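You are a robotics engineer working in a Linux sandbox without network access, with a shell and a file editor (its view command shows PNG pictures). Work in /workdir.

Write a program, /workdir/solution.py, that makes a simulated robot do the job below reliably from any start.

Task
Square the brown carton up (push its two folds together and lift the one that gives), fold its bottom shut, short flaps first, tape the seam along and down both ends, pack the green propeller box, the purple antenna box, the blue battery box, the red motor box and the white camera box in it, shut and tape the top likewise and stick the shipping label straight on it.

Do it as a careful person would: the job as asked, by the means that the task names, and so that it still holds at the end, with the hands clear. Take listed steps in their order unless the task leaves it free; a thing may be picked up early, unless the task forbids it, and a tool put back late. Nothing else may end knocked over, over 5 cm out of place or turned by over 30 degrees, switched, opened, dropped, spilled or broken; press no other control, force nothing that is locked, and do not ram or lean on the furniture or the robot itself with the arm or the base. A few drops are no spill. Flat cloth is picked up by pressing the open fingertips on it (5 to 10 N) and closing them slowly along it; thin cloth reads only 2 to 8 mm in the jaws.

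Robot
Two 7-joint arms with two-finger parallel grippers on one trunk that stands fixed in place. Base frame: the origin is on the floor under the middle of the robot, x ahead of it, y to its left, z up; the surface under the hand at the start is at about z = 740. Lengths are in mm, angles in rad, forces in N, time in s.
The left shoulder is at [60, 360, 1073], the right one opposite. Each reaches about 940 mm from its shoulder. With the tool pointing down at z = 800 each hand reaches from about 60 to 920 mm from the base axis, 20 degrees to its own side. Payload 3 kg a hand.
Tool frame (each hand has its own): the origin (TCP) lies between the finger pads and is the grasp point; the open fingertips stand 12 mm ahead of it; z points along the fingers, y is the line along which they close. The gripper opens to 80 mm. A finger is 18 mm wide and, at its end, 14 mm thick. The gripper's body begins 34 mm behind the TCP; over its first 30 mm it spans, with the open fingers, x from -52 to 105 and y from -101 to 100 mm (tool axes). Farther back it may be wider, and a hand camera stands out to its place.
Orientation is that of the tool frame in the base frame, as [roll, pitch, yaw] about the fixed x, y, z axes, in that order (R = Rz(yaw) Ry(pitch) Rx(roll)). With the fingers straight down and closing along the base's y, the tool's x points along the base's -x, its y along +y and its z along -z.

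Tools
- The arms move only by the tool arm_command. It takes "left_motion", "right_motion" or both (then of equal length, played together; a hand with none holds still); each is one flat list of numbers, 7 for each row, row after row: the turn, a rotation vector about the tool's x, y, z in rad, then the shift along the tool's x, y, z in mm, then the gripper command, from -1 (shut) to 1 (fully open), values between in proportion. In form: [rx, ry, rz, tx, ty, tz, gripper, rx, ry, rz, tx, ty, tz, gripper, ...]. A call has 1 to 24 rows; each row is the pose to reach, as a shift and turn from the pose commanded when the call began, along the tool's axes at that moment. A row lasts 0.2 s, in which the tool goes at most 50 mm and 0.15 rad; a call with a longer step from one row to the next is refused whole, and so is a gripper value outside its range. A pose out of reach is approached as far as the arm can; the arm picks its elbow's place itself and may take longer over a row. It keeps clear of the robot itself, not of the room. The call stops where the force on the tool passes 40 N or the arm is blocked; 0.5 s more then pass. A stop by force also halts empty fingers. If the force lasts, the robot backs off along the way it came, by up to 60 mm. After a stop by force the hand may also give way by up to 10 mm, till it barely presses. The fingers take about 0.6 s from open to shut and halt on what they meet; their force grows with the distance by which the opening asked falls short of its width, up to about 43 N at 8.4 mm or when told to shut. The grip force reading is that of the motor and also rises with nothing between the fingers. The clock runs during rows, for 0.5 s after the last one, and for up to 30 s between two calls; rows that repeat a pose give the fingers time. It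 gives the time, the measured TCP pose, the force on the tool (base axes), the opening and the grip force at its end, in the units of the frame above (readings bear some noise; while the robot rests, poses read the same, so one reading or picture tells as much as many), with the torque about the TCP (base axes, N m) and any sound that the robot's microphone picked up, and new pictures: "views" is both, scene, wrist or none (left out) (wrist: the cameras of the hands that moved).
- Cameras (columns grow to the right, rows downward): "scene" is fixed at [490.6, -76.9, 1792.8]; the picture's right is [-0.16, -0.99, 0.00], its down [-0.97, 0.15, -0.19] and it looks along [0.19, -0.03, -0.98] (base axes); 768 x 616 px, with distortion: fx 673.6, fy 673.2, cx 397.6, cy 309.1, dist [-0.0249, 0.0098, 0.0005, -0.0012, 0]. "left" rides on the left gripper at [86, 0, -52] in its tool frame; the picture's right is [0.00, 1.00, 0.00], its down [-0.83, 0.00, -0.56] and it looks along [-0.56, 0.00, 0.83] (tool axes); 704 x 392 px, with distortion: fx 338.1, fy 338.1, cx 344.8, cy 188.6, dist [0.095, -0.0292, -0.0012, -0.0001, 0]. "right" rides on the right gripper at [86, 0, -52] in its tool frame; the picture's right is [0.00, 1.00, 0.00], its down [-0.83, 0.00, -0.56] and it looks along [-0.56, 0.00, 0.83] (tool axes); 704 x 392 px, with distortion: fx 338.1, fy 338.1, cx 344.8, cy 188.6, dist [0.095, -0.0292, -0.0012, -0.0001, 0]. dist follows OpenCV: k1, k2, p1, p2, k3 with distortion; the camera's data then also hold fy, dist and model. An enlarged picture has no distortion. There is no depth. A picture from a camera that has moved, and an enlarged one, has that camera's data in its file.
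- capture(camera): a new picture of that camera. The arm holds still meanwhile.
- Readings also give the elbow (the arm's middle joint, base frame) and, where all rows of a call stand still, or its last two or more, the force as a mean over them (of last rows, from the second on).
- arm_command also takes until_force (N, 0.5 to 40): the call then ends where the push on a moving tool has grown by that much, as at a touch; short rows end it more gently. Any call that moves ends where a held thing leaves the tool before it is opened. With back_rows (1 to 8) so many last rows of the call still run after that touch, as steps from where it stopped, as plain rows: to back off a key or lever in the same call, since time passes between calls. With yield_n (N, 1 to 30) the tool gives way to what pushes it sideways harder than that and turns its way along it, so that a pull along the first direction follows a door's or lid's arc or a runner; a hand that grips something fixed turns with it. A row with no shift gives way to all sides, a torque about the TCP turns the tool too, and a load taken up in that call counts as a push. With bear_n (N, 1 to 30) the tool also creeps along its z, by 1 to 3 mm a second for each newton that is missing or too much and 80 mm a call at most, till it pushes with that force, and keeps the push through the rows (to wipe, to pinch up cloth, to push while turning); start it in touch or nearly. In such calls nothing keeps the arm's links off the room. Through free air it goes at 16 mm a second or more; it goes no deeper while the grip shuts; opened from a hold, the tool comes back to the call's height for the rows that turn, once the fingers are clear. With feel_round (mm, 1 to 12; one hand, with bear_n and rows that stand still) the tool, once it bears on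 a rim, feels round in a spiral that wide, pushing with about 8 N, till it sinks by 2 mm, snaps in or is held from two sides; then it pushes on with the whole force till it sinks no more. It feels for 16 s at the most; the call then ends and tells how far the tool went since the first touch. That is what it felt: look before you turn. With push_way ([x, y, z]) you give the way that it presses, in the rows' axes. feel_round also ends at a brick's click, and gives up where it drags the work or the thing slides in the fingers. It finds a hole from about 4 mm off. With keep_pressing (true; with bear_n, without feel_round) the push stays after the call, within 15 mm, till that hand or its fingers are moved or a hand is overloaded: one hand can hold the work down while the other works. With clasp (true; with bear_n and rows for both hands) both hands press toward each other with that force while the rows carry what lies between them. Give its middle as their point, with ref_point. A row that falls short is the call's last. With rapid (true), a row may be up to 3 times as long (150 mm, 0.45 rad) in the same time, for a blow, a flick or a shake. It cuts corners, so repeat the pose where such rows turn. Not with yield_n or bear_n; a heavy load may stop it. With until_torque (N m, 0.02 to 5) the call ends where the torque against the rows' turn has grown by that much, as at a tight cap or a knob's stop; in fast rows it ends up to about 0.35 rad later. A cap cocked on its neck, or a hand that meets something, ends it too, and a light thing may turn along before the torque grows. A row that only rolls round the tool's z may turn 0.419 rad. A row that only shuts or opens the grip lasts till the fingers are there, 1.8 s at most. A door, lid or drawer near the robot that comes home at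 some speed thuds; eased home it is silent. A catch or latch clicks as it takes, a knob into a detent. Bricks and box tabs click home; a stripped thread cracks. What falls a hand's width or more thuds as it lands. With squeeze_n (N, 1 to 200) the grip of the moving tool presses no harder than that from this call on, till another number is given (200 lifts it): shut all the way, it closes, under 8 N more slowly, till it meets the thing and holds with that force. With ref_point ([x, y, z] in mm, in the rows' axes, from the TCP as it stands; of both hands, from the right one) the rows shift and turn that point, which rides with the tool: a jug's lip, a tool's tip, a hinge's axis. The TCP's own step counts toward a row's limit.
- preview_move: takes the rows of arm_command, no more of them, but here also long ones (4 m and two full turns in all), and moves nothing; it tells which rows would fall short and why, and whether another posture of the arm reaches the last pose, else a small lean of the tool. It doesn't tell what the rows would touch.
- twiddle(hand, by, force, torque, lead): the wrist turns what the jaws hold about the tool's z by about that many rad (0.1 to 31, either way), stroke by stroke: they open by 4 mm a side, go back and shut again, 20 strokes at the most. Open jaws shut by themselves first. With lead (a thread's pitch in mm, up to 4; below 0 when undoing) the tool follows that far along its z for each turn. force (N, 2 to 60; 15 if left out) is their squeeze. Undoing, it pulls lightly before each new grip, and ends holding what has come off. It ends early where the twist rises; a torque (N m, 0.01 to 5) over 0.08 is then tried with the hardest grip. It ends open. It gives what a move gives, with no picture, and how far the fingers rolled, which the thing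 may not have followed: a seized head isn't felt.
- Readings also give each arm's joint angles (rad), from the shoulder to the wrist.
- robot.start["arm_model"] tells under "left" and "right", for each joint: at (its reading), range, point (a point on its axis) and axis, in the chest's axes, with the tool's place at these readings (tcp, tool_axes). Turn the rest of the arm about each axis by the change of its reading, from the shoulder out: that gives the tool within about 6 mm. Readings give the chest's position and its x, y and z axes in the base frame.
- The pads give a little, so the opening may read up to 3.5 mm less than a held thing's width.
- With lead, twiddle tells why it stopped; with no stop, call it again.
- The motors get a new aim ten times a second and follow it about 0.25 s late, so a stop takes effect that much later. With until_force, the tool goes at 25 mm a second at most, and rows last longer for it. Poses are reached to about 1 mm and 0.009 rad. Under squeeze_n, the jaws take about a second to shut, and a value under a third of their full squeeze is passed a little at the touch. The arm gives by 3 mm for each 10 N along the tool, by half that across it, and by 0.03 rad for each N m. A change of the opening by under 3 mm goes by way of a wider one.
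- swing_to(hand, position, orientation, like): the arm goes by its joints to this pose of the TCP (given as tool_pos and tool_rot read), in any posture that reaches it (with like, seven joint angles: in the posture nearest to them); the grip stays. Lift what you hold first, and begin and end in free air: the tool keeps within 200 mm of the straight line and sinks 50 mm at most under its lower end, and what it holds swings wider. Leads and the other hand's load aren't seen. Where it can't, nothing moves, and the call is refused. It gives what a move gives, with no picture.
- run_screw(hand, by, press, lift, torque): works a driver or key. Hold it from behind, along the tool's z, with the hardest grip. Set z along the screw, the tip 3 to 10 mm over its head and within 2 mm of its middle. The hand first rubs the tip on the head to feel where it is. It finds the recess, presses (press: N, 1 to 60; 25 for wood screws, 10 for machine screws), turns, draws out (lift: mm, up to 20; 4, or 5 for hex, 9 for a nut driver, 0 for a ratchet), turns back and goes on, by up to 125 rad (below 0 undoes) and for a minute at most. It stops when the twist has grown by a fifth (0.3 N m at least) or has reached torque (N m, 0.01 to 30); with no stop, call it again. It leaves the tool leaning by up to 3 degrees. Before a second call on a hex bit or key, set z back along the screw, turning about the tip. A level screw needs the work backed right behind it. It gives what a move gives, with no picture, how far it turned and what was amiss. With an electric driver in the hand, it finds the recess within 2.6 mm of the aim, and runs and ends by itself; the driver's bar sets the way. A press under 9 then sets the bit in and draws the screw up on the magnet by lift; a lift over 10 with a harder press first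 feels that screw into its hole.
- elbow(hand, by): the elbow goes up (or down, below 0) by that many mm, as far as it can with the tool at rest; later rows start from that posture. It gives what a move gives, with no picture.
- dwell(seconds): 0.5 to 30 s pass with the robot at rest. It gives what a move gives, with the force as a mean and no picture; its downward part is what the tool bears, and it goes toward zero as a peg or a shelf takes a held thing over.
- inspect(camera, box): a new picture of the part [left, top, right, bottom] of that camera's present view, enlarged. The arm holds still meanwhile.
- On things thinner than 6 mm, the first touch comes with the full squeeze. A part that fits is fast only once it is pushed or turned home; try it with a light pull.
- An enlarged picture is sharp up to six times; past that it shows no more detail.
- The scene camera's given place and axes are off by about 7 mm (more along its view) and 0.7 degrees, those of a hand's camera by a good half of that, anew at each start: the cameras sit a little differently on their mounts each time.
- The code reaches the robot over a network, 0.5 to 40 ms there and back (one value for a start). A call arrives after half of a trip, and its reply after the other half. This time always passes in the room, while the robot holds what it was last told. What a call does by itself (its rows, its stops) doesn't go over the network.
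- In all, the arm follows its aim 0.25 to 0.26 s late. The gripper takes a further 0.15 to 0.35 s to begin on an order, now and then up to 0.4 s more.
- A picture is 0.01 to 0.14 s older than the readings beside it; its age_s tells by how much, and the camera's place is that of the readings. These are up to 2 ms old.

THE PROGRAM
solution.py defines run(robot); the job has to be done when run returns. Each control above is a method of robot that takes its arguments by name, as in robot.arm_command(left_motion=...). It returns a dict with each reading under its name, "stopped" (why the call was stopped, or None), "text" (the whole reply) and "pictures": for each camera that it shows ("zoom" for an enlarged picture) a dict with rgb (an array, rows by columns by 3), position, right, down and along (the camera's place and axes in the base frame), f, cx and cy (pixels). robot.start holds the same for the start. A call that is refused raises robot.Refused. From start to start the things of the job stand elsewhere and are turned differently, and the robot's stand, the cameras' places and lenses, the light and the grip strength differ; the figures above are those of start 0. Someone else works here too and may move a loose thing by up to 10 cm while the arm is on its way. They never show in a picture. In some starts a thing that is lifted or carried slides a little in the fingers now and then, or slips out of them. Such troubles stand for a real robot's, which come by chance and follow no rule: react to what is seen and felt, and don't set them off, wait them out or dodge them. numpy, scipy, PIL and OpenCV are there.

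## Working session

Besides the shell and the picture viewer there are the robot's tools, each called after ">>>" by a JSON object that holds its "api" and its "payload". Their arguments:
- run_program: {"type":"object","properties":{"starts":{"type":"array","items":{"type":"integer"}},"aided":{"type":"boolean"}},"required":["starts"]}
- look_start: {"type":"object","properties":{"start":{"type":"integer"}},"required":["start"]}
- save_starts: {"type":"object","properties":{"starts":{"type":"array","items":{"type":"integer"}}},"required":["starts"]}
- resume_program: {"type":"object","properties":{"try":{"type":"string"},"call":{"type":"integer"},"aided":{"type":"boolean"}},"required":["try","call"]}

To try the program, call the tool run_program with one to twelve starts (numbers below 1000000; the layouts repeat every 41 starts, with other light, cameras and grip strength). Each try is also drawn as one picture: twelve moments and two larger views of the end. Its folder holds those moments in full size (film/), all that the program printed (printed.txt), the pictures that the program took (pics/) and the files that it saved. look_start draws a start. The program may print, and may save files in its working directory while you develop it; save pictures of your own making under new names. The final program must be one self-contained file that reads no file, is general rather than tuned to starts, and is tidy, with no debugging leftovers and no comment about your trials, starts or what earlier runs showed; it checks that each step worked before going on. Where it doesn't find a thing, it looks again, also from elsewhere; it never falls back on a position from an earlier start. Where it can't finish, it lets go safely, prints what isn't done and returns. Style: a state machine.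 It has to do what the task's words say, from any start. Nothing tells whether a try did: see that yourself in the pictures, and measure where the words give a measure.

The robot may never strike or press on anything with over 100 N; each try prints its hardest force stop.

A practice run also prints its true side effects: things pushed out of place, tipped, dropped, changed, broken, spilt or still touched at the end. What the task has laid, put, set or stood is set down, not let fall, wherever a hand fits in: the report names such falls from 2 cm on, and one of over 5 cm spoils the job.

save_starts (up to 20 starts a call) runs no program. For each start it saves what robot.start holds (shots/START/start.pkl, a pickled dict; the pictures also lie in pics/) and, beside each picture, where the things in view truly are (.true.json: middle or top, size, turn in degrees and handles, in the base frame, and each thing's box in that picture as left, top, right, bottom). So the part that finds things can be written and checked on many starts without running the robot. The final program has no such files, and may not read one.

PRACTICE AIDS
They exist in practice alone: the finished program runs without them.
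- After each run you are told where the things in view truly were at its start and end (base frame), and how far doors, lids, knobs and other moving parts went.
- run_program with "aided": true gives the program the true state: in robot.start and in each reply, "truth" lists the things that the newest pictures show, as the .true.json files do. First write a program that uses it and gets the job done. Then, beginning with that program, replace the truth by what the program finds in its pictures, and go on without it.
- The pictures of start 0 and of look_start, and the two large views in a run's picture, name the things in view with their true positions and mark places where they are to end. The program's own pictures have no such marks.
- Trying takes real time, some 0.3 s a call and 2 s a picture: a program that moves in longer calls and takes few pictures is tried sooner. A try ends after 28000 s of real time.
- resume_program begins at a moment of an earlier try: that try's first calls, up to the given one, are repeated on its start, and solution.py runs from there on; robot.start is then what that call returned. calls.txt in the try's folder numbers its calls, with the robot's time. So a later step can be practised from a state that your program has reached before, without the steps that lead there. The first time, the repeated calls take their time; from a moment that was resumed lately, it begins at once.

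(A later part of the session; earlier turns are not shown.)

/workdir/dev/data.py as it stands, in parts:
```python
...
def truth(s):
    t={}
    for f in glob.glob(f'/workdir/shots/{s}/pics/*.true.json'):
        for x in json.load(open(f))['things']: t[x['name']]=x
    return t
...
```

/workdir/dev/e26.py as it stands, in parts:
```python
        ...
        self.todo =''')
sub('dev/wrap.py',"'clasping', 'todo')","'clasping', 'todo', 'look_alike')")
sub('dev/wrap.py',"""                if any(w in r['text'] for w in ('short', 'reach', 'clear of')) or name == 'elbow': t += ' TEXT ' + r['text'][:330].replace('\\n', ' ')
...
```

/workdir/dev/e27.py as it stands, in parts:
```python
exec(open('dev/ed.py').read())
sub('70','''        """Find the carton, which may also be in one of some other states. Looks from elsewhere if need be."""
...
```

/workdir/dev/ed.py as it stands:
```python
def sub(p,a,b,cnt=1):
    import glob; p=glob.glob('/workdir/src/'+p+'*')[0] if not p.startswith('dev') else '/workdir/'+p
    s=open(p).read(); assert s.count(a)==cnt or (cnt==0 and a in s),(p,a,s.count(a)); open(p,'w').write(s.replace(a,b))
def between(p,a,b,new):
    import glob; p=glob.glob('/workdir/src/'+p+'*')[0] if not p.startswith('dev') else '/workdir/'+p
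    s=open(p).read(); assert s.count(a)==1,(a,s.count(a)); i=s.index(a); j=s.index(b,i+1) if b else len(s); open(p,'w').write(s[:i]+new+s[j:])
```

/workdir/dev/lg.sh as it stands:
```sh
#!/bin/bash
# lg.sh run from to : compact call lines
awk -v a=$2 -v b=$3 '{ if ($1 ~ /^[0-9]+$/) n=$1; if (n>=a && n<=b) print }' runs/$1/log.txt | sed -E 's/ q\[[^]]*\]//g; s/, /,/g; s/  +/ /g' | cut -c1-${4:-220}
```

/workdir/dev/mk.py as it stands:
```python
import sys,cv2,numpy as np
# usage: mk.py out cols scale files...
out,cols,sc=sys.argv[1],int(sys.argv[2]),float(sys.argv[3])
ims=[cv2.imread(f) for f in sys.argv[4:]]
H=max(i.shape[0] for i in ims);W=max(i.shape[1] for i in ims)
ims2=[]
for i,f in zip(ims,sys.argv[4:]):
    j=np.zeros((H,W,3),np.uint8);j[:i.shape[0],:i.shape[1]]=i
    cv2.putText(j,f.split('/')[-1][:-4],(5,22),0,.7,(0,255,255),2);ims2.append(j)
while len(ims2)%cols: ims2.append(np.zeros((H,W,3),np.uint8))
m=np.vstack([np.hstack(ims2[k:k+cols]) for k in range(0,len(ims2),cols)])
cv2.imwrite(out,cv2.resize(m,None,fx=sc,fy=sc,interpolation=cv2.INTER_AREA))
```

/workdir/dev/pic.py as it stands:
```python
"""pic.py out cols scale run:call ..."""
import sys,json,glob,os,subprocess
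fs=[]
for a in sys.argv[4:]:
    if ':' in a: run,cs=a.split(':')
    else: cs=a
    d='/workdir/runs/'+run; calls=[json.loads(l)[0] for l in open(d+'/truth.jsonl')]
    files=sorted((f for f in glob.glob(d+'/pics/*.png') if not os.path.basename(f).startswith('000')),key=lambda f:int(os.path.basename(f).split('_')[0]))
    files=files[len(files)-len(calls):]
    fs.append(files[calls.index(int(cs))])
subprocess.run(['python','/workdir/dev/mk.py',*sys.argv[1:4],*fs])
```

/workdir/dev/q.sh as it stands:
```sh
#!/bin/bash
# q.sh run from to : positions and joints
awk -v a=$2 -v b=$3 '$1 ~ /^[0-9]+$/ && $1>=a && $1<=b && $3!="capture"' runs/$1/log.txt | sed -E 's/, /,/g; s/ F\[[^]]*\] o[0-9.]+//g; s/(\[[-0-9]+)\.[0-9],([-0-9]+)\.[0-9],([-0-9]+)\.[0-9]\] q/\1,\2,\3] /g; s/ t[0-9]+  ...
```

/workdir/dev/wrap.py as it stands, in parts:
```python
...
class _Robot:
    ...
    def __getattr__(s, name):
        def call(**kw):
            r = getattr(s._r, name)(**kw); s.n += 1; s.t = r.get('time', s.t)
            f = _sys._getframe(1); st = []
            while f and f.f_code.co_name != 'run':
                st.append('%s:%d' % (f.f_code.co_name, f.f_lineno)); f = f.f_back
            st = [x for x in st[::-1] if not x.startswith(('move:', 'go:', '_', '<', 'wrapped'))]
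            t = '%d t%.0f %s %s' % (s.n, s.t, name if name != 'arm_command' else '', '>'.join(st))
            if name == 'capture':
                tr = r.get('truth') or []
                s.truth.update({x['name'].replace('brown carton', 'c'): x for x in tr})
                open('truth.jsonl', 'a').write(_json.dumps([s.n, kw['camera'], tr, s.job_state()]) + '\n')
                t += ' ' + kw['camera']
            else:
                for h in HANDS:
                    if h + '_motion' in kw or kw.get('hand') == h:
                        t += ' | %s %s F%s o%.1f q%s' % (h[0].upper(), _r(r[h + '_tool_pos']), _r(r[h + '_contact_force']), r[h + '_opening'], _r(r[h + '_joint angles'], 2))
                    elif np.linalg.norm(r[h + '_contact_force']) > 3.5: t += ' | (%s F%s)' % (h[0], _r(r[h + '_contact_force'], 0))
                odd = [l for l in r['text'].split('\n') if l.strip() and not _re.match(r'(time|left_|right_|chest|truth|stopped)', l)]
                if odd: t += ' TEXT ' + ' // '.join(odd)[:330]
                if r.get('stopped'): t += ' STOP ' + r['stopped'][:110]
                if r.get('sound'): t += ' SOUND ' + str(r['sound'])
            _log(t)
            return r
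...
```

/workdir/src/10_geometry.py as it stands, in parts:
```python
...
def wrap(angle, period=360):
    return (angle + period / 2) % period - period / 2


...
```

```bash
cd /workdir; python - <<'EOF'
exec(open('dev/ed.py').read())
sub('dev/wrap.py',"r'(time|left_|right_|chest|truth|stopped)'","r'(time|left_|right_|chest|truth|stopped|\\w+ joints allow|stops so far)'")
import re,glob
for f in glob.glob('runs/054*/log.txt'):
    s=open(f).read()
    s=re.sub(r"(left|right) joints allow a turn about the tool's z of: \[[^\]]*\]( // )?",'',s)
    s=re.sub(r"stops so far: \d+, the hardest at \d+ N",'',s)
    s=re.sub(r" TEXT *(?=\n| STOP)",'',s); s=s.replace('out of reach, approached as far as the arm can','OOR')
    open(f,'w').write(s)
sub('dev/wrap.py',"' // '.join(odd)[:330]","' // '.join(odd).replace('out of reach, approached as far as the arm can', 'OOR')[:330]")
EOF
cat > dev/s.sh <<'EOF'
#!/bin/bash
# s.sh run [from call] [to call]: summary
for r in $1; do echo "== $r"; awk -v a=${2:-0} -v b=${3:-99999} '{ if ($1 ~ /^[0-9]+$/) n=$1; if (n>=a && n<=b) print }' runs/$r/log.txt | grep -v '^    \|^  File\|^Traceback\|^   tape_cover\|^   area_in\|^<run' | awk '$1 !~ /^[0-9]+$/ || $3=="swing_to" || (/STOP/ && !/as was asked/) || /leant|thud/' | sed -E 's/, /,/g; s/ q\[[^]]*\]//g; s/\.0([],])/\1/g; s/^STATE ([a-z_]+) call ([0-9]+) t [0-9]+/@\1 \2/; s/^ +//; s/ (bbf|bw|fbf|lbf|lw|rbf|rw|btf|ftf|ltf|rtf)=[-0-9.]+//g; s/ cpu [0-9.]+//; s/^([0-9]+) t[0-9]+ swing_to .*\| ([LR]).*/@sw\2\1/; s/ \(the readings.*//; s/; the commanded.*//; s/^FIT ([a-z]+) (\[[^]]*\]) .*ev 0(\.[0-9]+).*/@\1\2\3/' | cut -c1-200 | awk '/^@/ {printf "%s ",$0; next} {print}'; echo; done
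EOF
bash dev/lg.sh 054_start3 246 256 200;  bash dev/lg.sh 054_start3 472 498 200 | grep -v '^ '; python dev/pic.py dev/m0.png 3 0.75 054_start3:477 483 487 488 502 503
```

```text
246 t474 capture pack:1993>pictures_from:1513>look:739>capture:732 right
 fit upright [490.0,-214.5,25.5] [1.0,-1.0,-72.0,-72.0] skew -2.2 ev 0.56 rad 0 cpu 1.8
 FIT upr [490.0,-214.5,25.5] [1,-1,-72,-71] sk-2 ev 0.56 cpu 2 true y25 t90 mid[491.5,-214.5] bbf=90.3 btf=-71.4 bw=92.6 fbf=90.3 ftf=-72.6 lbf=92.6 lw=87.4 rbf=90.4 rw=87.4
 area_inside green 3040
 MOVE purple left False [624.2,96.1,778.0] [597.4,69.2,8.7] cpu 1.0
247 t477 pack:2006>rearrange:1630>rest:1597>travel:1509>travel:1227>rise:1200 | R [490.6,-467.6,1040.1] F[0.4,-0.6,-0.1] o79.7
248 t482 pack:2006>rearrange:1630>rest:1597>travel:1509>travel:1232 | R [498.9,-579.7,1111.6] F[-0.7,-1.2,1.4] o79.7
249 t483 pack:2006>rearrange:1631>reach_for:1587>travel:1509>travel:1227>rise:1200 | L [518.8,-200.1,1039.6] F[0.1,-0.5,-1.1] o79.7
250 t488 pack:2006>rearrange:1631>reach_for:1587>travel:1509>travel:1232 | L [621.4,95.2,847.9] F[0.4,-0.7,-0.3] o3.0
251 t488 capture pack:2006>rearrange:1631>reach_for:1588>find:1577>look:739>capture:732 left
 sure [620.8,94.0,8.7] e0.75 c0.86 s1.00
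 sure [620.8,94.0,8.7] e0.75 c0.86 s1.00
 sure [620.8,94.0,8.7] e0.75 c0.86 s1.00
 sure [620.8,94.0,8.7] e0.75 c0.86 s1.00
 rec purple True [620.8,94.0,8.7] err [0.8,0.0,0.7] cpu 0.2 true ([620.0,94.0,753.0],8.0,0)
252 t489 pack:2006>rearrange:1641>press_and_slide:1620 | L [622.9,96.3,789.0] F[-0.4,-0.1,0.5] o3.0
253 t491 pack:2006>rearrange:1641>press_and_slide:1621>touch:1180 | L [623.3,97.1,778.2] F[0.5,-0.8,0.7] o3.0 STOP stopped in row 6 (left hand): the force on the tool changed by as much as was asked; 
254 t493 pack:2006>rearrange:1641>press_and_slide:1624>bear:1185 | L [606.3,79.0,778.1] F[-0.5,0.0,0.5] o3.1 STOP stopped in row 7 (left hand): the force on the tool passed its limit at 40 N (the read
TROUBLE pack Trouble('stopped in row 7 (left hand): the force on the tool passed its limit at 40 N (the readings are from after the stop); the commanded pose is now the measured one')
255 t494 let_go:1693>withdraw:1679 | R [497.8,-580.8,1145.8] F[0.5,-0.2,-0.9] o79.7
256 t495 let_go:1693>withdraw:1679 | L [606.4,78.8,812.3] F[-0.2,0.9,0.3] o3.2
472 t912 capture check_tape:1957>pictures_from:1513>look:739>capture:732 right
STATE peel call 472 t 912
473 t914 peel:2032>rest:1597>travel:1509>travel:1227>rise:1200 | R [370.6,-377.8,1042.4] F[-0.3,-0.3,0.1] o80.0
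474 t916 peel:2032>rest:1597>travel:1509>travel:1232 | R [500.8,-579.1,1109.6] F[-1.0,1.3,-0.4] o80.0
475 t917 peel:2034>reach_for:1587>travel:1509>travel:1227>rise:1200 | L [575.3,-75.2,1041.8] F[0.1,-0.7,-0.5] o80.2
476 t921 peel:2034>reach_for:1587>travel:1509>travel:1232 | L [721.7,-11.9,898.6] F[0.3,-0.8,0.8] o34.7
477 t923 elbow peel:2034>reach_for:1587>travel:1509>travel:1242 | L [721.7,-12.0,898.8] F[-0.2,0.1,-0.6] o34.7 TEXT left hand OOR: row 1 // 
478 t923 capture peel:2034>reach_for:1588>find:1577>look:739>capture:732 left
479 t924 peel:2038 | L [727.1,-11.7,847.0] F[-0.6,-0.9,0.6] o34.7
480 t925 peel:2039 | L [740.1,-9.5,838.5] F[0.2,-0.3,-0.5] o34.7
481 t927 peel:2040 | L [763.2,-3.6,822.6] F[1.1,0.6,-0.7] o34.7
482 t929 peel:2041 | L [763.3,-3.9,832.3] F[-1.4,-1.3,3.4] o0.3
483 t934 peel:2042 | L [744.7,-9.3,942.8] F[-0.4,-0.4,0.1] o0.3
484 t934 capture peel:2045>look:739>capture:732 left
STATE stick call 484 t 934
485 t935 stick:2052>travel:1509>travel:1227>rise:1200 | L [744.0,-9.0,1038.4] F[0.5,0.8,-0.2] o0.3
486 t940 stick:2052>travel:1509>travel:1232 | L [450.4,-195.7,1006.1] F[-0.8,0.5,0.1] o0.3 | R [474.9,-480.0,1023.0] F[-1.0,-0.1,0.6] o80.0
487 t940 capture stick:2053>look:739>capture:732 left
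488 t940 capture stick:2053>look:739>capture:732 right
489 t941 stick:2054 | L [449.6,-194.2,946.6] F[-0.3,0.1,0.0] o0.3
490 t946 stick:2055 | L [420.0,-210.6,869.2] F[0.5,0.5,0.8] o0.3
491 t948 stick:2058 | R [496.9,-192.9,872.4] F[2.4,-2.8,0.7] o3.7
492 t949 stick:2059 | R [497.7,-194.1,867.6] F[-1.0,0.4,-0.9] o3.7
493 t950 stick:2060 | R [497.9,-193.3,861.8] F[-8.1,1.0,22.6] o3.7
494 t954 stick:2061 | L [390.8,-226.4,874.0] F[0.0,0.0,0.3] o10.2 | (r F[-8.0,2.0,22.0])
495 t956 stick:2063 | L [375.9,-232.5,974.9] F[0.8,0.0,-0.2] o10.2 | (r F[-7.0,1.0,22.0])
496 t957 stick:2064 | R [567.4,-328.0,961.2] F[-0.9,0.9,-0.1] o3.7
STATE rub call 496 t 957
497 t958 rub:2070>locate_carton:1546>pictures_from:1512>travel:1509>travel:1227>rise:1200 | L [378.8,-231.3,1038.8] F[-0.5,0.3,0.0] o10.2 | R [565.8,-326.7,1038.8] F[0.5,0.0,-0.6] o3.7
498 t960 rub:2070>locate_carton:1546>pictures_from:1512>travel:1509>travel:1232 | L [382.0,-227.2,1039.5] F[0.1,-0.7,-0.2] o79.7 | R [557.6,-342.5,1038.9] F[-0.1,-0.2,-0.2] o79.8 TEXT left hand OOR: rTraceback (most recent call last):
  File "/workdir/dev/pic.py", line 10, in <module>
    fs.append(files[calls.index(int(cs))])
                    ~~~~~~~~~~~^^^^^^^^^
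ValueError: 477 is not in list
```

```bash
cd /workdir; bash dev/lg.sh 054_start3 498 500 420 | grep -o 'TEXT.*'; python dev/pic.py dev/m0.png 2 0.9 054_start3:484 487 488 503; ls runs/054_start3/film; python - <<'EOF'
import json
for l in open('/workdir/runs/054_start3/truth.jsonl'):
    n,h,tr,st=json.loads(l)
    if n>470:
        for t in tr:
            if 'shipping' in t['name']: print(n,h,t['centre'],t['yaw'],t.get('tilt'),t.get('size'))
EOF
```

```text
TEXT left hand OOR: row 1 (row 1: the arm would meet the other arm; short by 16.0 mm and 0.105 rad) // 
00_0s.png
01_50s.png
02_85s.png
03_127s.png
04_179s.png
05_256s.png
06_317s.png
07_443s.png
08_610s.png
09_756s.png
10_891s.png
11_997s.png
471 left [804.0, 6.0, 815.0] -77.0 0 [62.0, 100.0, 0.0]
472 right [804.0, 6.0, 815.0] -77.0 0 [62.0, 100.0, 0.0]
478 left [804.0, 6.0, 815.0] -77.0 0 [62.0, 100.0, 0.0]
484 left [778.0, -1.0, 912.0] -76.0 43 [62.0, 100.0, 0.0]
487 left [475.0, -183.0, 969.0] -62.0 55 [62.0, 100.0, 0.0]
488 right [476.0, -183.0, 968.0] -62.0 53 [62.0, 100.0, 0.0]
502 left [434.0, -67.0, 1051.0] -90.0 89 [62.0, 100.0, 0.0]
503 right [434.0, -66.0, 1051.0] -90.0 89 [62.0, 100.0, 0.0]
511 left [432.0, -67.0, 1054.0] -91.0 90 [62.0, 100.0, 0.0]
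512 right [432.0, -67.0, 1054.0] -90.0 90 [62.0, 100.0, 0.0]
519 left [436.0, -68.0, 1052.0] -90.0 90 [62.0, 100.0, 0.0]
520 right [436.0, -68.0, 1052.0] -90.0 90 [62.0, 100.0, 0.0]
```

View /workdir/dev/m0.png

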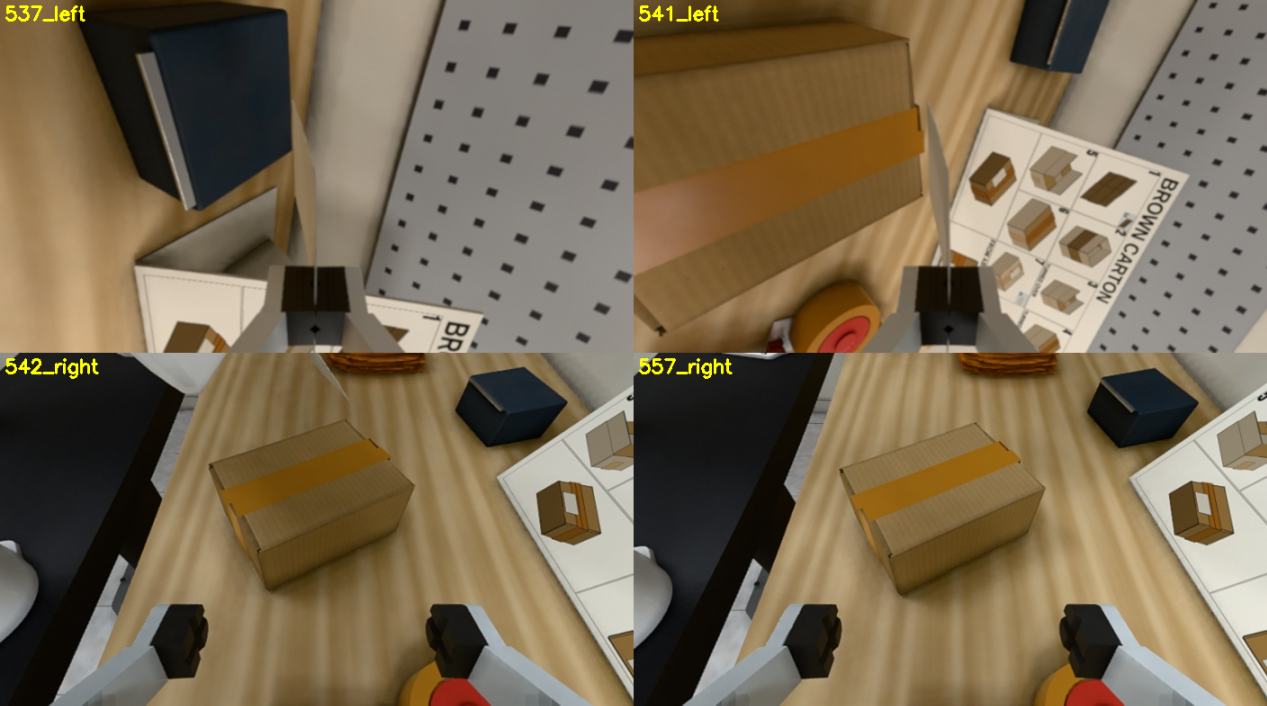

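```bash
cd /workdir; for r in 053_start10 053_start0; do grep -A22 "STATE stick" runs/$r/log.txt | grep -v '^ ' | sed -E 's/ q\[[^]]*\]//g; s/, /,/g' | sed -n 6,13p | cut -c1-150; grep -A8 "STATE stick" runs/$r/log.txt | grep fit; done; grep -A8 "STATE stick" runs/054_start3/log.txt | grep fit; python - <<'EOF'
import json
for r in ('053_start10','053_start0'):
  L=[]
  for l in open('/workdir/runs/%s/truth.jsonl'%r):
    n,h,tr,st=json.loads(l)
    for t in tr:
        if 'shipping' in t['name']: L.append((n,h,t['centre'],t['yaw'],t.get('tilt')))
  print(*L[-8:-3],sep='\n')
EOF
bash dev/s.sh "054_start13"; bash dev/lg.sh 054_start13 508 520 200 | grep -v '^ '
```

```text
418 t798  stick:2010 | L [472.8,-79.2,948.9] F[0.1,-0.7,0.7] o0.4
419 t803  stick:2011 | L [447.5,-96.2,868.7] F[-0.9,-0.1,-0.3] o0.4
420 t805  stick:2014 | R [522.0,-70.2,872.7] F[1.3,-1.8,-0.6] o3.4
421 t806  stick:2015 | R [520.4,-70.1,867.2] F[0.7,-0.1,1.4] o3.4
422 t807  stick:2016 | R [520.2,-69.5,862.0] F[-6.3,-0.2,22.1] o3.4
423 t811  stick:2017 | L [420.4,-114.7,873.9] F[0.1,-0.1,-0.6] o10.4 | (r F[-5.0,0.0,21.0])
424 t812  stick:2019 | L [407.9,-124.2,972.5] F[1.0,-0.5,0.1] o10.4 | (r F[-5.0,1.0,21.0])
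425 t814  stick:2020 | R [605.1,-193.5,960.0] F[-0.4,-0.8,0.0] o3.4
     fit upright [501.0, -104.9, 34.5] [86.0, 41.0, 46.0, 75.0] skew -2.1 ev 0.42 rad 0 cpu 1.7
396 t768 capture stick:2008>look:740>capture:733 right
397 t770  stick:2010 | L [479.8,-90.7,947.6] F[-1.2,0.4,0.2] o0.4
398 t775  stick:2011 | L [454.4,-108.0,868.7] F[-0.3,1.2,0.2] o0.4
399 t777  stick:2014 | (l F[-4.0,4.0,1.0]) | R [528.1,-85.0,873.8] F[4.2,-3.7,-0.4] o3.1
400 t778  stick:2015 | R [528.2,-83.3,866.3] F[-1.8,1.3,3.1] o3.1
401 t779  stick:2016 | R [528.4,-83.1,861.8] F[-7.7,3.3,23.3] o3.1
402 t783  stick:2017 | L [425.6,-125.0,875.0] F[-0.6,0.2,0.3] o10.3 | (r F[-6.0,3.0,23.0])
403 t785  stick:2019 | L [413.7,-133.4,973.2] F[0.2,0.3,0.3] o10.3 | (r F[-6.0,4.0,22.0])
     fit upright [507.4, -118.2, 32.0] [-9.0, 87.0, 46.0, 73.0] skew -2.9 ev 0.42 rad 0 cpu 1.6
     fit upright [474.1, -225.4, 27.7] [90.0, 90.0, 90.0, 90.0] skew -1.8 ev 0.40 rad 0 cpu 0.5
(407, 'left', [799.0, 154.0, 815.0], -75.0, 0)
(413, 'left', [772.0, 146.0, 911.0], -75.0, 44)
(416, 'left', [493.0, -63.0, 966.0], -55.0, 53)
(417, 'right', [493.0, -63.0, 966.0], -55.0, 54)
(428, 'left', [478.0, -76.0, 845.0], -55.0, 0)
(385, 'left', [879.0, 70.0, 815.0], -98.0, 0)
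(391, 'left', [853.0, 74.0, 911.0], -98.0, 44)
(395, 'left', [504.0, -75.0, 964.0], -57.0, 55)
(396, 'right', [504.0, -75.0, 964.0], -57.0, 55)
(407, 'left', [486.0, -89.0, 845.0], -58.0, 0)
== 054_start13
@survey 0 @fla[743,-212.9,23.3].53 @fla[741.7,-214.3,22.9].52 PLAN edge 388.0 spot [538,-185,20] sq [500,-185,0] {'board': [944,-157,2],'shirts': [782,413,-4]}
@clear 16 MOVE red left True [604.4,18.1,773] [633,65,45]
@clear 32 @slide 32 @fla[741.2,-214.7,23.3].56 @fla[501.5,-184.2,0.6].58 @slide 48 @fla[501,-183.2,0.5].58 @square 52 @fla[501.8,-181.7,0.6].55 @assess 65 @lyi[498.8,-140.6,0.4].53 @stand 69 @assess 77 @inv[533.6,-184.4,108.6].58 @fold_shorts 81 @swL88 @inv[535.1,-182.7,108.6].59 @turn 91 @inv[539,-184.4,20.3].55 @turn 102 @fold_longs 102 @take_gun 118 @tape 126 @put_gun 155 @check_tape 161 @inv[543.8,-183.3,21.5].57 @flip 166 @assess 177 @upr[537.8,-184.9,20.4].56 @spread 181 @swL189 @upr[533.9,-185.2,20.3].64 @pack 192 @upr[535.4,-185.2,20.2].64 TROUBLE pack Trouble('the fingers shut to 0 mm instead of 36 mm')
@pack 210 @upr[537.4,-185,19.9].56 REC green False [745.8,116.7,174.8] err [999] true ([786,149,752],-6,0)
@pack 221 @upr[534.8,-185.5,20.2].64 MOVE green left False [789.2,149,776] [751.2,149,-5.8]
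@pack 236 @upr[535,-185.3,20.1].64 251 t484  pack:2016>travel:1509>travel:1232 | L [677,65.5,1040.5] F[-0.7,-0.7,-0.3] o0.0 TEXT heard: thud STOP stopped in row 9 (left hand): the held thing left the tool
TROUBLE pack Trouble('stopped in row 9 (left hand): the held thing left the tool
@pack 257 @upr[537.5,-185.2,20.1].57 @swL262 @pack 264 @upr[535.1,-185.4,20.1].64 @pack 287 @upr[535.3,-185.5,19.8].66 MOVE purple left True [772.5,206.1,765] [783,190,180]
@pack 309 @upr[535.7,-185.5,19.8].62 322 t615  pack:2013 | L [741,191,827.3] F[0.3,0.2,0.4] o0.0 STOP stopped in row 3 (left hand): the held thing left the tool
TROUBLE pack Trouble('stopped in row 3 (left hand): the held thing left the tool
@pack 328 @upr[534.7,-185.5,19.7].66 @pack 335 @upr[535.6,-185.5,19.9].64 @pack 358 @upr[535.6,-185.5,19.9].65 @pack 378 @upr[535.4,-186.1,19.9].66 @pack 399 @upr[535.7,-186,19.8].65 @pack 419 @upr[536.5,-187.4,19.9].64 @fold_shorts 424 @upr[537.5,-188.3,21.3].63 @fold_longs 434 @swR435 @take_gun 460 @tape 468 @put_gun 498 @check_tape 503 @upr[532.3,-194.4,25.5].55 @peel 508 518 t997  peel:2041 | L [874.6,166.4,833.3] F[-0.2,1.8,1.9] o0.3 STOP stopped in row 1 (left hand): the force on the tool passed its limit at 40 N
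TROUBLE peel Trouble('stopped in row 1 (left hand): the force on the tool passed its limit at 40 N


508 t981 capture check_tape:1957>pictures_from:1513>look:739>capture:732 right
STATE peel call 508 t 981
509 t982 peel:2032>rest:1597>travel:1509>travel:1227>rise:1200 | R [420.4,-336.0,1038.1] F[0.8,-0.2,-0.3] o79.9
510 t985 peel:2032>rest:1597>travel:1509>travel:1232 | R [498.4,-581.6,1111.9] F[0.8,-0.1,1.1] o79.9
511 t986 peel:2034>reach_for:1587>travel:1509>travel:1227>rise:1200 | L [639.7,-41.5,1038.5] F[-0.2,-0.5,-0.6] o80.3
512 t991 peel:2034>reach_for:1587>travel:1509>travel:1232 | L [834.2,160.7,900.9] F[0.3,0.0,-0.2] o33.7
513 t993 elbow peel:2034>reach_for:1587>travel:1509>travel:1242 | L [834.1,161.2,900.8] F[0.0,0.2,0.1] o33.7 TEXT left hand OOR: row 1
514 t993 capture peel:2034>reach_for:1588>find:1577>look:739>capture:732 left
515 t994 peel:2038 | L [834.7,163.7,847.3] F[0.2,-1.1,0.9] o33.7
516 t994 peel:2039 | L [847.6,164.0,838.3] F[0.4,0.4,0.1] o33.7
517 t996 peel:2040 | L [872.3,166.4,822.7] F[0.8,-1.4,0.1] o33.7
518 t997 peel:2041 | L [874.6,166.4,833.3] F[-0.2,1.8,1.9] o0.3 STOP stopped in row 1 (left hand): the force on the tool passed its limit at 40 N (the readings are from after the 
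TROUBLE peel Trouble('stopped in row 1 (left hand): the force on the tool passed its limit at 40 N (the readings are from after the stop); the commanded pose is now the measured one')
Traceback (most recent call last):
<run_path>.Trouble: stopped in row 1 (left hand): the force on the tool passed its limit at 40 N (the readings are from after the stop); the commanded pose is now the measured one
```

```bash
cd /workdir; bash dev/s.sh "054_start17"; bash dev/lg.sh 054_start17 128 150 230 | grep -v '^ ' | sed -E 's/[a-z_]+:[0-9]+>//g'; python dev/mk.py dev/m0.png 2 0.8 runs/054_start17/film/1[01]*
```

```text
== 054_start17
@survey 0 @fla[555.5,-174.1,-20].45 @fla[553.4,-177.8,-20].53 REC gun True [799.2,-511.7,8.7] err [999] true []
PLAN edge 292.0 spot [502,-185,25] sq [480,-230,0] {'board': [824,-170,-3],'shirts': [686,414,-1]}
@clear 16 MOVE green left True [503.8,89.8,763] [412,90,90]
@clear 32 @slide 32 @fla[553.2,-178.5,-20].55 @fla[485.8,-226,-0.4].52 @slide 46 @fla[485.1,-225.5,-0.3].51 @square 50 @fla[483.3,-227.1,0.4].46 61 t100  square:1781>both:1177 | L [482.1,-35,781.5] F[-0.1,0.7,-0.6] o49.7 | R [483.6,-275.7,902.1] F[-0.8,-0.9,0.4] o50.0 STOP stopped in row 6 (left hand): the force on the tool passed its limit at
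TROUBLE square Trouble('stopped in row 6 (left hand): the force on the tool passed its limit at 40 N
@assess 67 @lyi[481.7,-189.3,2.1].43 @stand 70 @swL72 @assess 80 @inv[501,-185,113.8].51 @fold_shorts 84 @inv[500.6,-184.9,114.8].55 @turn 93 @inv[499.6,-185.4,26.3].53 @turn 104 @fold_longs 104 @take_gun 119 @tape 127 128 t233  tape:1921 | (l F[-3,0,9]) | R [616.1,-337.8,1154.2] F[0.5,0.6,-0.6] o0.0 TEXT heard: thud //  STOP stopped in row 13 (right hand): the held thing left the tool
TROUBLE tape Trouble('stopped in row 13 (right hand): the held thing left the tool
@fold_longs 134 @inv[500.6,-187.2,26.7].57 @take_gun 152 REC gun False [802.5,-512.9,8.5] err [999] true ([726,-414,789],145,90)
REC gun False [802.5,-512.9,8.5] err [999] true ([726,-414,789],145,90)
REC gun False [802.5,-512.9,8.5] err [999] true ([726,-414,789],145,90)
REC gun False [802.5,-512.9,8.5] err [999] true ([726,-414,789],145,90)
REC gun False [802.5,-512.9,8.5] err [999] true ([726,-414,789],145,90)
TROUBLE take_gun Trouble('the gun thing is not to be seen')
@fold_longs 170 TROUBLE fold_longs OutOfReach('the left hand fell 91 mm short')

During handling of the above exception,another exception occurred:



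128 t233 tape:1921 | (l F[-3.0,0.0,9.0]) | R [616.1,-337.8,1154.2] F[0.5,0.6,-0.6] o0.0 TEXT heard: thud // STOP stopped in row 13 (right hand): the held thing left the tool; the commanded pose is now the measured one
TROUBLE tape Trouble('stopped in row 13 (right hand): the held thing left the tool; the commanded pose is now the measured one')
129 t234 withdraw:1679 | (l F[-1.0,0.0,7.0]) | R [629.3,-358.5,1170.8] F[-0.3,-0.1,-0.5] o0.0
130 t235 withdraw:1679 | L [431.3,-223.5,965.4] F[0.1,0.1,-0.1] o80.1
131 t236 grip:1189 | R [629.1,-358.5,1170.8] F[0.1,0.5,-0.2] o12.1
132 t237 grip:1189 | L [431.1,-223.7,965.6] F[0.3,0.2,0.6] o80.1
133 t239 rise:1200 | L [430.2,-223.7,1110.1] F[0.1,0.6,-1.0] o80.1
134 t243 travel:1232 | L [498.9,339.9,1109.4] F[0.4,-1.0,0.7] o80.1 | R [499.0,-579.7,1108.9] F[0.9,-0.1,-0.8] o80.0
STATE fold_longs call 134 t 243
135 t246 travel:1232 | L [501.1,-12.9,1158.4] F[-0.1,-0.2,-0.5] o80.1 | R [503.3,-363.3,1157.0] F[0.4,-0.2,-0.5] o80.0
136 t246 capture capture:732 left
137 t246 capture capture:732 right
138 t253 travel:1232 | L [504.4,-14.3,1113.9] F[0.6,-0.4,-0.1] o6.1 | R [628.9,-293.7,1116.1] F[0.2,0.2,0.1] o5.3
139 t254 travel:1232 | L [504.6,-15.0,1052.7] F[0.5,0.7,1.3] o6.1 | R [639.8,-287.4,1053.5] F[-0.3,0.2,0.6] o5.3
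140 t256 close:1858 | L [511.8,-30.4,964.5] F[-0.3,-0.9,-0.8] o6.1 | R [635.7,-270.2,966.1] F[-0.1,0.9,0.4] o5.3
141 t258 close:1859 | L [543.3,-86.0,970.1] F[-0.1,-0.4,0.2] o6.1 | R [606.4,-213.5,970.4] F[0.5,0.0,0.2] o5.3
142 t261 close:1860 | L [556.8,-112.0,932.5] F[-0.7,1.7,5.8] o6.1 | R [593.9,-186.3,931.7] F[0.7,-1.5,3.8] o5.3
143 t263 fold_longs:1874 | L [507.9,-11.4,1052.1] F[0.2,0.0,-1.2] o6.1 | (r F[-1.0,0.0,4.0])
144 t264 rise:1200 | L [507.1,-12.0,1111.0] F[0.6,0.4,-0.6] o6.1 | (r F[0.0,0.0,4.0])
145 t266 travel:1232 | L [499.2,65.6,1082.9] F[1.1,0.6,0.7] o80.1 | (r F[1.0,1.0,4.0])
146 t266 capture capture:732 left
147 t267 rise:1200 | L [499.6,65.9,1110.3] F[-0.1,-0.1,1.0] o80.1 | (r F[-0.0,1.0,5.0])
148 t271 travel:1232 | L [397.2,-165.0,1075.9] F[-0.8,-0.7,-0.1] o80.1 | (r F[-1.0,-0.0,4.0])
149 t272 fold_longs:1879 | L [406.6,-184.2,1026.2] F[-0.6,0.5,0.1] o80.1 | (r F[-0.0,0.0,4.0])
150 t273 fold_longs:1880 | L [407.3,-185.5,965.0] F[-1.0,0.1,0.2] o80.1 | (r F[0.0,-1.0,4.0])
```

View /workdir/dev/m0.png

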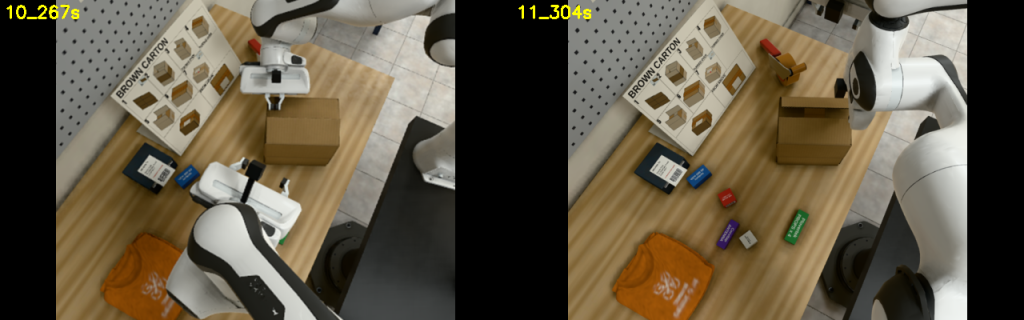

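```bash
cd /workdir; bash dev/s.sh "054_start6 054_start21" | cut -c1-420; bash dev/q.sh 054_start6 16 40
```

```text
== 054_start6
@survey 0 @fla[519,-269.3,-93.6].53 @fla[520.7,-269.6,-93.7].53 PLAN edge 336.0 spot [502,-185,30] sq [480,-230,0] {'board': [919,-345,-2],'shirts': [738,245,3]}
@clear 16 MOVE red left True [543.2,-92.2,773] [481,140,90]
@clear 32 MOVE green right True [786.6,-233,763] [506,265,45]
43 t81  clear:1747>rearrange:1639>set_down:1611>travel:1509>travel:1232 | R [521.7,222.8,1038] F[1.4,-1.4,-0.4] o34.7 TEXT right hand OOR: row 15 (row 15: the arm would meet the other arm; short by 10
TROUBLE clear Trouble('stopped in row 16 (right hand): the force on the tool passed its limit at 40 N
@swR48 @clear 52 MOVE green right True [787.1,-233.5,763] [506,265,45]
TROUBLE clear Refused('it found no way there; nothing moved')
@clear 60 MOVE green right True [787.1,-233.5,763] [506,265,45]
61 t109  clear:1747>rearrange:1630>rest:1597>travel:1509>travel:1232 | L [500.6,342.8,1137.8] F[-0.8,1.6,-0.5] o79.6 STOP stopped in row 6 (right hand): the force on the tool passed its limit at 46 N
TROUBLE clear Trouble('stopped in row 6 (right hand): the force on the tool passed its limit at 46 N
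@swR66 70 t127  let_go:1693>travel:1232 | L [501.1,344.8,1104.4] F[0.3,0.5,1.1] o79.9 | R [518.5,-575.3,1084] F[-1.2,0.5,-0.2] o79.7 TEXT heard: thud // 
@swR72 @clear 73 MOVE green right True [787.1,-233.5,763] [506,265,45]
REC green False [787.1,-233.5,96.2] err [999] true ([482,200,752],24,0)
REC green False [787.1,-233.5,96.2] err [999] true ([482,200,752],24,0)
REC green False [787.1,-233.5,96.2] err [999] true ([482,200,752],24,0)
REC green False [787.1,-233.5,96.2] err [999] true ([482,200,752],24,0)
@clear 84 @slide 84 @fla[520.8,-269.7,-93.6].54 @fla[481.3,-233.9,-3.1].43 @slide 99 @fla[481.2,-233.6,-2.9].43 @square 103 @fla[473.1,-234.1,-2.1].41 @assess 117 @lyi[480.3,-198,-2.6].48 @stand 121 @assess 129 @inv[502.6,-187.5,119.3].49 @fold_shorts 133 @inv[504.8,-190.2,119.1].54 @turn 142 @inv[508.2,-185.6,31].53 @turn 153 @fold_longs 153 @take_gun 168 @tape 176 TROUBLE tape Trouble('the roller does not meet the 


== 054_start21
@survey 0 @fla[639,-235.5,0.2].47 @fla[638.3,-235.7,0.5].49 REC feeder False [] err [999] true ([775,52,815],23,0)
PLAN edge 236.0 spot [538,-185,20] sq [460,-215,0] {'board': [820,-248,2],'shirts': [636,348,2]}
@clear 18 MOVE blue left True [380.4,27.2,771] [330,65,135]
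@clear 33 MOVE red left True [516.6,18.5,773] [505,140,45]
@clear 49 MOVE white left True [618.8,-10.1,771] [405,115,-45]
@clear 65 @slide 65 @fla[637.9,-233.5,0.5].49 @fla[462.1,-215.7,-0.7].51 @slide 80 @fla[461.6,-215.9,-0.7].51 @square 84 @fla[461.2,-217.2,-0.2].48 @assess 97 @lyi[462.8,-176,0.3].53 @stand 101 @assess 109 @inv[541,-185,108.9].51 @fold_shorts 113 @inv[538,-183.6,107.8].58 @turn 122 @inv[539.4,-184.8,20.5].57 @turn 133 @fold_longs 133 @take_gun 149 @tape 157 158 t290  tape:1921 | (l F[-0,3,12]) | R [730.6,-120.4,1034.
@put_gun 185 @check_tape 192 @swL194 @inv[539.6,-186.4,22.3].59 @flip 197 @assess 208 @upr[537.9,-186.7,18.9].53 @spread 212 @swL220 @upr[538.8,-185.6,18.7].65 @pack 224 @upr[538.2,-184.8,18.7].60 MOVE green left True [615.9,76.8,763] [580,40,45]
@pack 247 @upr[538.6,-184.8,18.7].60 @pack 267 @upr[536.4,-187.1,18.8].60 MOVE purple left False [625.9,171.2,778] [599,144.3,169.2]
@pack 281 @upr[537.2,-185.4,18.8].62 MOVE purple left False [620.7,163.5,778] [593.8,136.7,169.3]
@pack 296 @upr[536.2,-187.1,18.8].61 MOVE purple left False [618.6,159,778] [591.7,132.1,168.8]
308 t568  pack:2006>rearrange:1641>press_and_slide:1624>bear:1185 | L [600.3,140.2,778.2] F[1.1,-0.6,1] o3.1 STOP stopped in row 7 (left hand): the force on the tool passed its limit at 40 N
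TROUBLE pack Trouble('stopped in row 7 (left hand): the force on the tool passed its limit at 40 N
@pack 314 @upr[536.8,-187,19].62 MOVE purple left False [619.1,156.7,778] [592.2,129.8,169.1]
@pack 328 @upr[536.6,-186.5,18.8].62 @pack 348 @upr[536.7,-185.3,18.8].61 @pack 368 @upr[537.4,-184.8,18.6].61 TROUBLE pack Refused('it found no way there; nothing moved')
@swL387 @pack 395 @upr[536.3,-186.1,18.8].64 @pack 415 @upr[536,-185.9,18.7].63 @pack 436 @upr[536.2,-186.7,19].63 @fold_shorts 441 @swL450 @swR451 @upr[536.1,-187.8,20.1].61 @fold_longs 454 @take_gun 480 @tape 488 TROUBLE tape Trouble('the roller does not meet the carton')
@fold_longs 525 @upr[387.8,-256.2,21].57 @swL543 TROUBLE fold_longs OutOfReach('the left hand fell 47 mm short')


17 clear | R [502,-580,1107] [-0.07,-0.2,-0.37,2.18,-0.08,1.16,-1.45]
18 clear | L [541,-87,844] [0.53,0.64,0.24,1.78,-0.21,0.74,-0.7]
20 clear | L [544,-95,808] [0.54,0.73,0.24,1.73,-0.24,0.71,-0.73]
21 clear | L [545,-90,797] [0.53,0.74,0.23,1.74,-0.25,0.69,-0.73]
22 clear | L [547,-93,772] [0.55,0.8,0.22,1.71,-0.26,0.66,-0.72]
23 clear | L [547,-93,772] [0.55,0.8,0.22,1.71,-0.26,0.66,-0.72]
24 clear | L [545,-92,832] [0.52,0.68,0.25,1.75,-0.23,0.74,-0.73]
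25 clear | L [546,-95,1040] [0.48,0.4,0.32,1.62,-0.14,1.14,-0.79]
26 clear | L [483,141,805] [0.28,0.34,0.17,2.46,-0.17,0.35,-0.98]
27 clear | L [480,139,794] [0.3,0.36,0.16,2.46,-0.18,0.32,-0.96]
28 clear | L [479,140,772] [0.31,0.42,0.13,2.45,-0.21,0.27,-0.94] STOP stopped in row 10 (left hand): the force on the tool changed by as much as was asked; the
29 clear | L [479,140,772] [0.32,0.42,0.13,2.45,-0.21,0.27,-0.94]
30 clear | L [477,142,813] [0.27,0.3,0.18,2.49,-0.16,0.36,-0.97]
31 clear | L [481,139,863] [0.23,0.17,0.24,2.48,-0.07,0.49,-1.03]
33 clear | L [484,137,1038] [0.22,-0.17,0.26,2.35,0.06,0.96,-1.13]
34 clear | L [499,343,1108] [0.0,-0.35,0.03,2.35,0.02,1.15,-1.02]
35 clear | R [784,-232,833] [0.22,0.87,-0.06,1.37,0.06,0.9,-1.53]
37 clear | R [785,-233,798] [0.21,0.94,-0.05,1.34,0.05,0.87,-1.54]
38 clear | R [787,-235,788] [0.2,0.96,-0.05,1.33,0.06,0.85,-1.53]
39 clear | R [790,-234,763] [0.2,1.02,-0.04,1.29,0.05,0.83,-1.53]
40 clear | R [790,-234,762] [0.2,1.02,-0.04,1.28,0.05,0.83,-1.53]
```

```bash
cd /workdir; bash dev/s.sh "054_start32 054_start36 054_start25" | cut -c1-520
```

```text
== 054_start32
@survey 0 @fla[676,-300.9,0.8].48 @fla[675.3,-298.2,0.9].50 REC feeder True [905.6,86.8,19.5] err [6.6,7.8,0.5] true ([899,79,815],19,0)
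REC purple True [895.2,-91.7,38.1] err [6.2,5.3,1.1] true ([889,-97,753],217,0)
REC blue True [793.7,1.5,146.3] err [2.7,5.5,0.3] true ([791,-4,756],146,0)
REC white True [803.6,-82.8,8] err [4.6,5.2,2] true ([799,-88,756],-84,0)
PLAN edge 388.0 spot [550,-170,20] sq [500,-215,0] {'board': [978,-247,-0],'shirts': [782,350,5]}
@clear 16 MOVE white right True [803.6,-82.8,771] [608,130,0]
@clear 32 MOVE blue left True [793.7,1.5,771] [558,230,-135]
@swL38 @clear 54 MOVE purple right False [895.2,-93.8,780.8] [789.2,14.4,38.1]
TROUBLE clear Trouble('the fingers found nothing to press on')
@clear 66 MOVE purple right True [889.7,-96.7,765] [458,155,0]
@clear 69 MOVE purple right True [844.1,-42.6,765] [783,5,0]
@clear 85 @slide 85 @fla[676,-298.5,1.1].50 @fla[505.2,-215.9,0.8].52 @slide 99 @fla[505.8,-215.4,0.4].53 @square 103 @fla[506.4,-216,0.7].50 @assess 116 @lyi[503.9,-180.5,1.5].49 @stand 120 @assess 128 @inv[549.6,-170.5,110.5].51 @fold_shorts 132 @inv[549.4,-169.1,110.7].57 @turn 141 @inv[553.5,-172.4,20.2].54 @turn 152 @fold_longs 152 @take_gun 167 @tape 176 177 t347  tape:1921 | (l F[-5,-0,13]) | R [745,-111.1,1031.3] F[-1,0.6,-4.1] o22.3 TEXT the right upper arm leant on something,up to 10 N
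178 t348  tape:1923 | (l F[-3,1,14]) | R [737.3,-109.2,1028.2] F[0.2,-0.7,-3.8] o22.3 TEXT the right upper arm leant on something,up to 10 N
@put_gun 212 @check_tape 218 @inv[554.3,-173,21].62 @fold_longs 223 @inv[554.2,-172.2,20.4].60 @take_gun 242 @tape 251 @put_gun 286 @check_tape 292 @swL294 @inv[556.6,-168.8,22.2].62 @flip 297 @assess 307 @upr[565.1,-193,21.4].32 @spread 311 @upr[559,-180.6,22].32 @spread 321 @swL329 @upr[509.8,-64,24.9].32 @spread 332 @upr[504.1,-48.7,25.4].30 @spread 342 TROUBLE spread Trouble('the carton is not to be seen')

== 054_start36
@survey 0 @fla[565.7,-323.9,-9.5].48 @fla[564.8,-320.7,-9.5].53 REC feeder False [] err [999] true ([755,-51,815],6,0)
PLAN edge 236.0 spot [490,-230,25] sq [480,-275,0] {'board': [816,-345,3],'shirts': [635,248,4]}
@clear 18 MOVE red left True [493.4,-42.8,773] [380,20,45]
@clear 33 @slide 33 @fla[564.8,-320.9,-9.4].51 @fla[484.6,-274.6,-0.6].50 @slide 48 @fla[485,-275,-0.7].52 @square 52 @fla[484.5,-273.9,-0.2].49 @assess 65 @lyi[485.1,-232.1,-0.3].52 @stand 69 @assess 77 @inv[485,-229.7,113.7].55 @fold_shorts 81 @inv[482.8,-228.5,113.6].59 @turn 90 @inv[491.8,-230.4,25.4].58 @turn 101 @fold_longs 101 @swL113 TROUBLE fold_longs OutOfReach('the left hand fell 42 mm short')
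@fold_longs 120 @inv[489.4,-225.6,24.8].65 @take_gun 139 @tape 147 @put_gun 177 @check_tape 182 @inv[492.8,-225.6,25.8].65 @flip 187 @assess 198 @upr[488.4,-229.7,25.8].56 @spread 202 @upr[488.9,-229.1,25.9].61 @pack 212 @upr[488.8,-230.2,26].58 MOVE green left False [647.3,-69.4,776] [661.9,-34.3,91]
@pack 227 @upr[488.3,-229.7,26.1].60 MOVE green left False [660.5,-48.3,778.4] [683.6,-19.2,90.8]
@pack 242 @upr[489.4,-230.2,25.8].59 @pack 262 @upr[489.6,-231,25.6].59 @pack 284 @upr[490.5,-229,25.7].58 MOVE blue left False [776.4,62.7,784] [673.4,62.7,-3.7]
@pack 299 @upr[488.5,-230.3,25.4].56 @pack 319 @upr[489.4,-226.8,25.5].60 @pack 340 @upr[487.7,-228.5,25].61 @pack 361 @upr[487.6,-228.4,25.3].59 @fold_shorts 366 @swL370 @swR371 TROUBLE fold_shorts OutOfReach('the left hand fell 179 mm short')
@fold_shorts 377 @swL379 @swR380 TROUBLE fold_shorts OutOfReach('the left hand fell 179 mm short')
@fold_shorts 386 @swL388 @swR389 TROUBLE fold_shorts OutOfReach('the left hand fell 181 mm short')


== 054_start25
@survey 0 @fla[450.7,-26.3,-109.7].48 @fla[451,-27.4,-109.7].53 PLAN edge 288.0 spot [514,-65,30] sq [460,-80,-8] {'board': [845,-217,5],'shirts': [685,462,0]}
@clear 16 @slide 16 @fla[451.3,-27.1,-109.7].53 @fla[463.3,-82.1,-10].47 @slide 30 @fla[463.4,-82,-10].47 @square 34 @fla[463.1,-80.9,-9.9].44 44 t85  square:1781>both:1177 | L [488.5,69.9,874.6] F[0.6,1.6,-1.2] o49.9 | R [446.4,-175.6,896.2] F[0.1,-2,2.6] o50.1 STOP stopped in row 20 (right hand): the force on the tool passed its limit at 4
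TROUBLE square Trouble('stopped in row 20 (right hand): the force on the tool passed its limit at 40 N
@swR50 @assess 51 @lyi[469.1,-39.2,-9.5].46 @stand 54 @assess 63 @inv[503.8,-64.9,116.3].46 @fold_shorts 67 @inv[505.3,-64,116.9].53 @turn 76 @inv[517.6,-64.2,31.6].51 @turn 87 @fold_longs 87 @take_gun 102 @tape 110 @put_gun 138 @check_tape 143 @inv[523.7,-65.4,33].49 @flip 148 @assess 159 @upr[519.8,-64.1,30.4].45 @spread 163 @upr[517.9,-63.5,30.6].52 @pack 173 @upr[518,-63.6,30.4].52 @pack 193 @upr[518.2,-63.8,30.7].53 @pack 213 @upr[518.5,-64,30.6].52 @pack 233 @upr[517.6,-61.3,30.4].52 @pack 254 @upr[517.3,-62.
TROUBLE pack Trouble('stopped in row 5 (left hand): the held thing left the tool
@pack 274 @upr[519.9,-60.2,30.7].53 @pack 293 @upr[517.7,-63.2,30.8].54 @fold_shorts 298 @upr[518.4,-65,30.7].57 @fold_longs 308 @swR309 TROUBLE fold_longs Trouble('the long flaps do not go down')
@fold_longs 323 @upr[498.6,-69.9,35.3].54 TROUBLE fold_longs Trouble('the long flaps do not go down')
```

```bash
cd /workdir; cat dev/tp.py; bash dev/lg.sh 054_start6 160 166 200 | grep fit; python dev/tp.py 054_start6 | cut -c1-170; bash dev/lg.sh 054_start21 470 478 200 | grep fit; python dev/tp.py 054_start21 1 | cut -c1-170
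```

```text
"""tape log in the carton frame: tp.py run"""
import sys,re,json
import numpy as np
from scipy.spatial.transform import Rotation
exec(open('/workdir/dev/kin.py').read())
run=sys.argv[1]; which=int(sys.argv[2]) if len(sys.argv)>2 else None
S=[x for x in map(json.loads,open(f'/workdir/runs/{run}/states.jsonl'))]
L=open(f'/workdir/runs/{run}/log.txt').read().splitlines(); k=-1
for i,s in enumerate(S):
    if s[1]!='tape': continue
    k+=1
    if which is not None and k!=which: continue
    m=re.search(r"attitude='(\w+)', place=Place\(x=np.float64\(([-\d.]+)\), y=np.float64\(([-\d.]+)\), yaw=np.float64\(([-\d.]+)",s[2]); att=m[1]; c=np.array([float(m[2]),float(m[3]),740+52.3+(126.2 if att=='inverted' else 52.2)]); W=rot(Z,float(m[4]))
    end=S[i+1][0] if i+1<len(S) else 9999; print('--',att,c[:2].round(1)); out=[]
    for l in L:
        w=l.split()
        if w and w[0].isdigit() and s[0]<int(w[0])<=end and 'let_go' not in l:
            m=re.search(r'\| R (\[.*?\]) F(\[.*?\]) o([\d.]+) q(\[.*?\])',l); lf=re.search(r'\(l F(\[.*?\])',l)
            if not m: out.append('[L]'); continue
            p,F,o,q=map(eval,m.groups()); R=KK['right'].fk(q)[1]; r=(p+R@[-182,-33.4,0]-c)@W; F=(np.array(F)+[0,0,4.3])@W; n=-R[:,0]@W
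            out.append('%s:(%.0f,%.0f|%.0f) F%.0f,%.0f o%.0f L%.0f'%(w[0],r[0],r[2],np.degrees(np.arctan2(-n[0],-n[2])),F[0],F[2],o,eval(lf[1])[2] if lf else 0))
    print('; '.join(out))
 fit inverted [507.9,-183.9,30.7] [88.0,-4.0,96.0,44.0] skew 3.6 ev 0.52 rad 0 cpu 1.0
-- inverted [ 507.9 -183.9]
177:(141,-63|9) F1,1 o22 L11; 178:(128,-64|10) F1,-0 o22 L11; 179:(120,-65|10) F3,1 o22 L11; 180:(121,-65|9) F3,-0 o22 L11; 181:(120,-36|9) F4,0 o22 L12; 182:(118,-10|10)
 fit upright [528.0,-193.4,23.2] [81.0,-5.0,90.0,21.0] skew -2.8 ev 0.57 rad 0 cpu 0.9
-- upright [ 528.  -193.4]
489:(139,-62|9) F-0,2 o22 L14; 490:(128,-65|11) F-0,1 o22 L15; 491:(121,-68|9) F2,0 o22 L14; 492:(119,-67|9) F4,1 o22 L14; 493:(119,-38|9) F4,-0 o22 L13; 494:(118,-13|9) 
```

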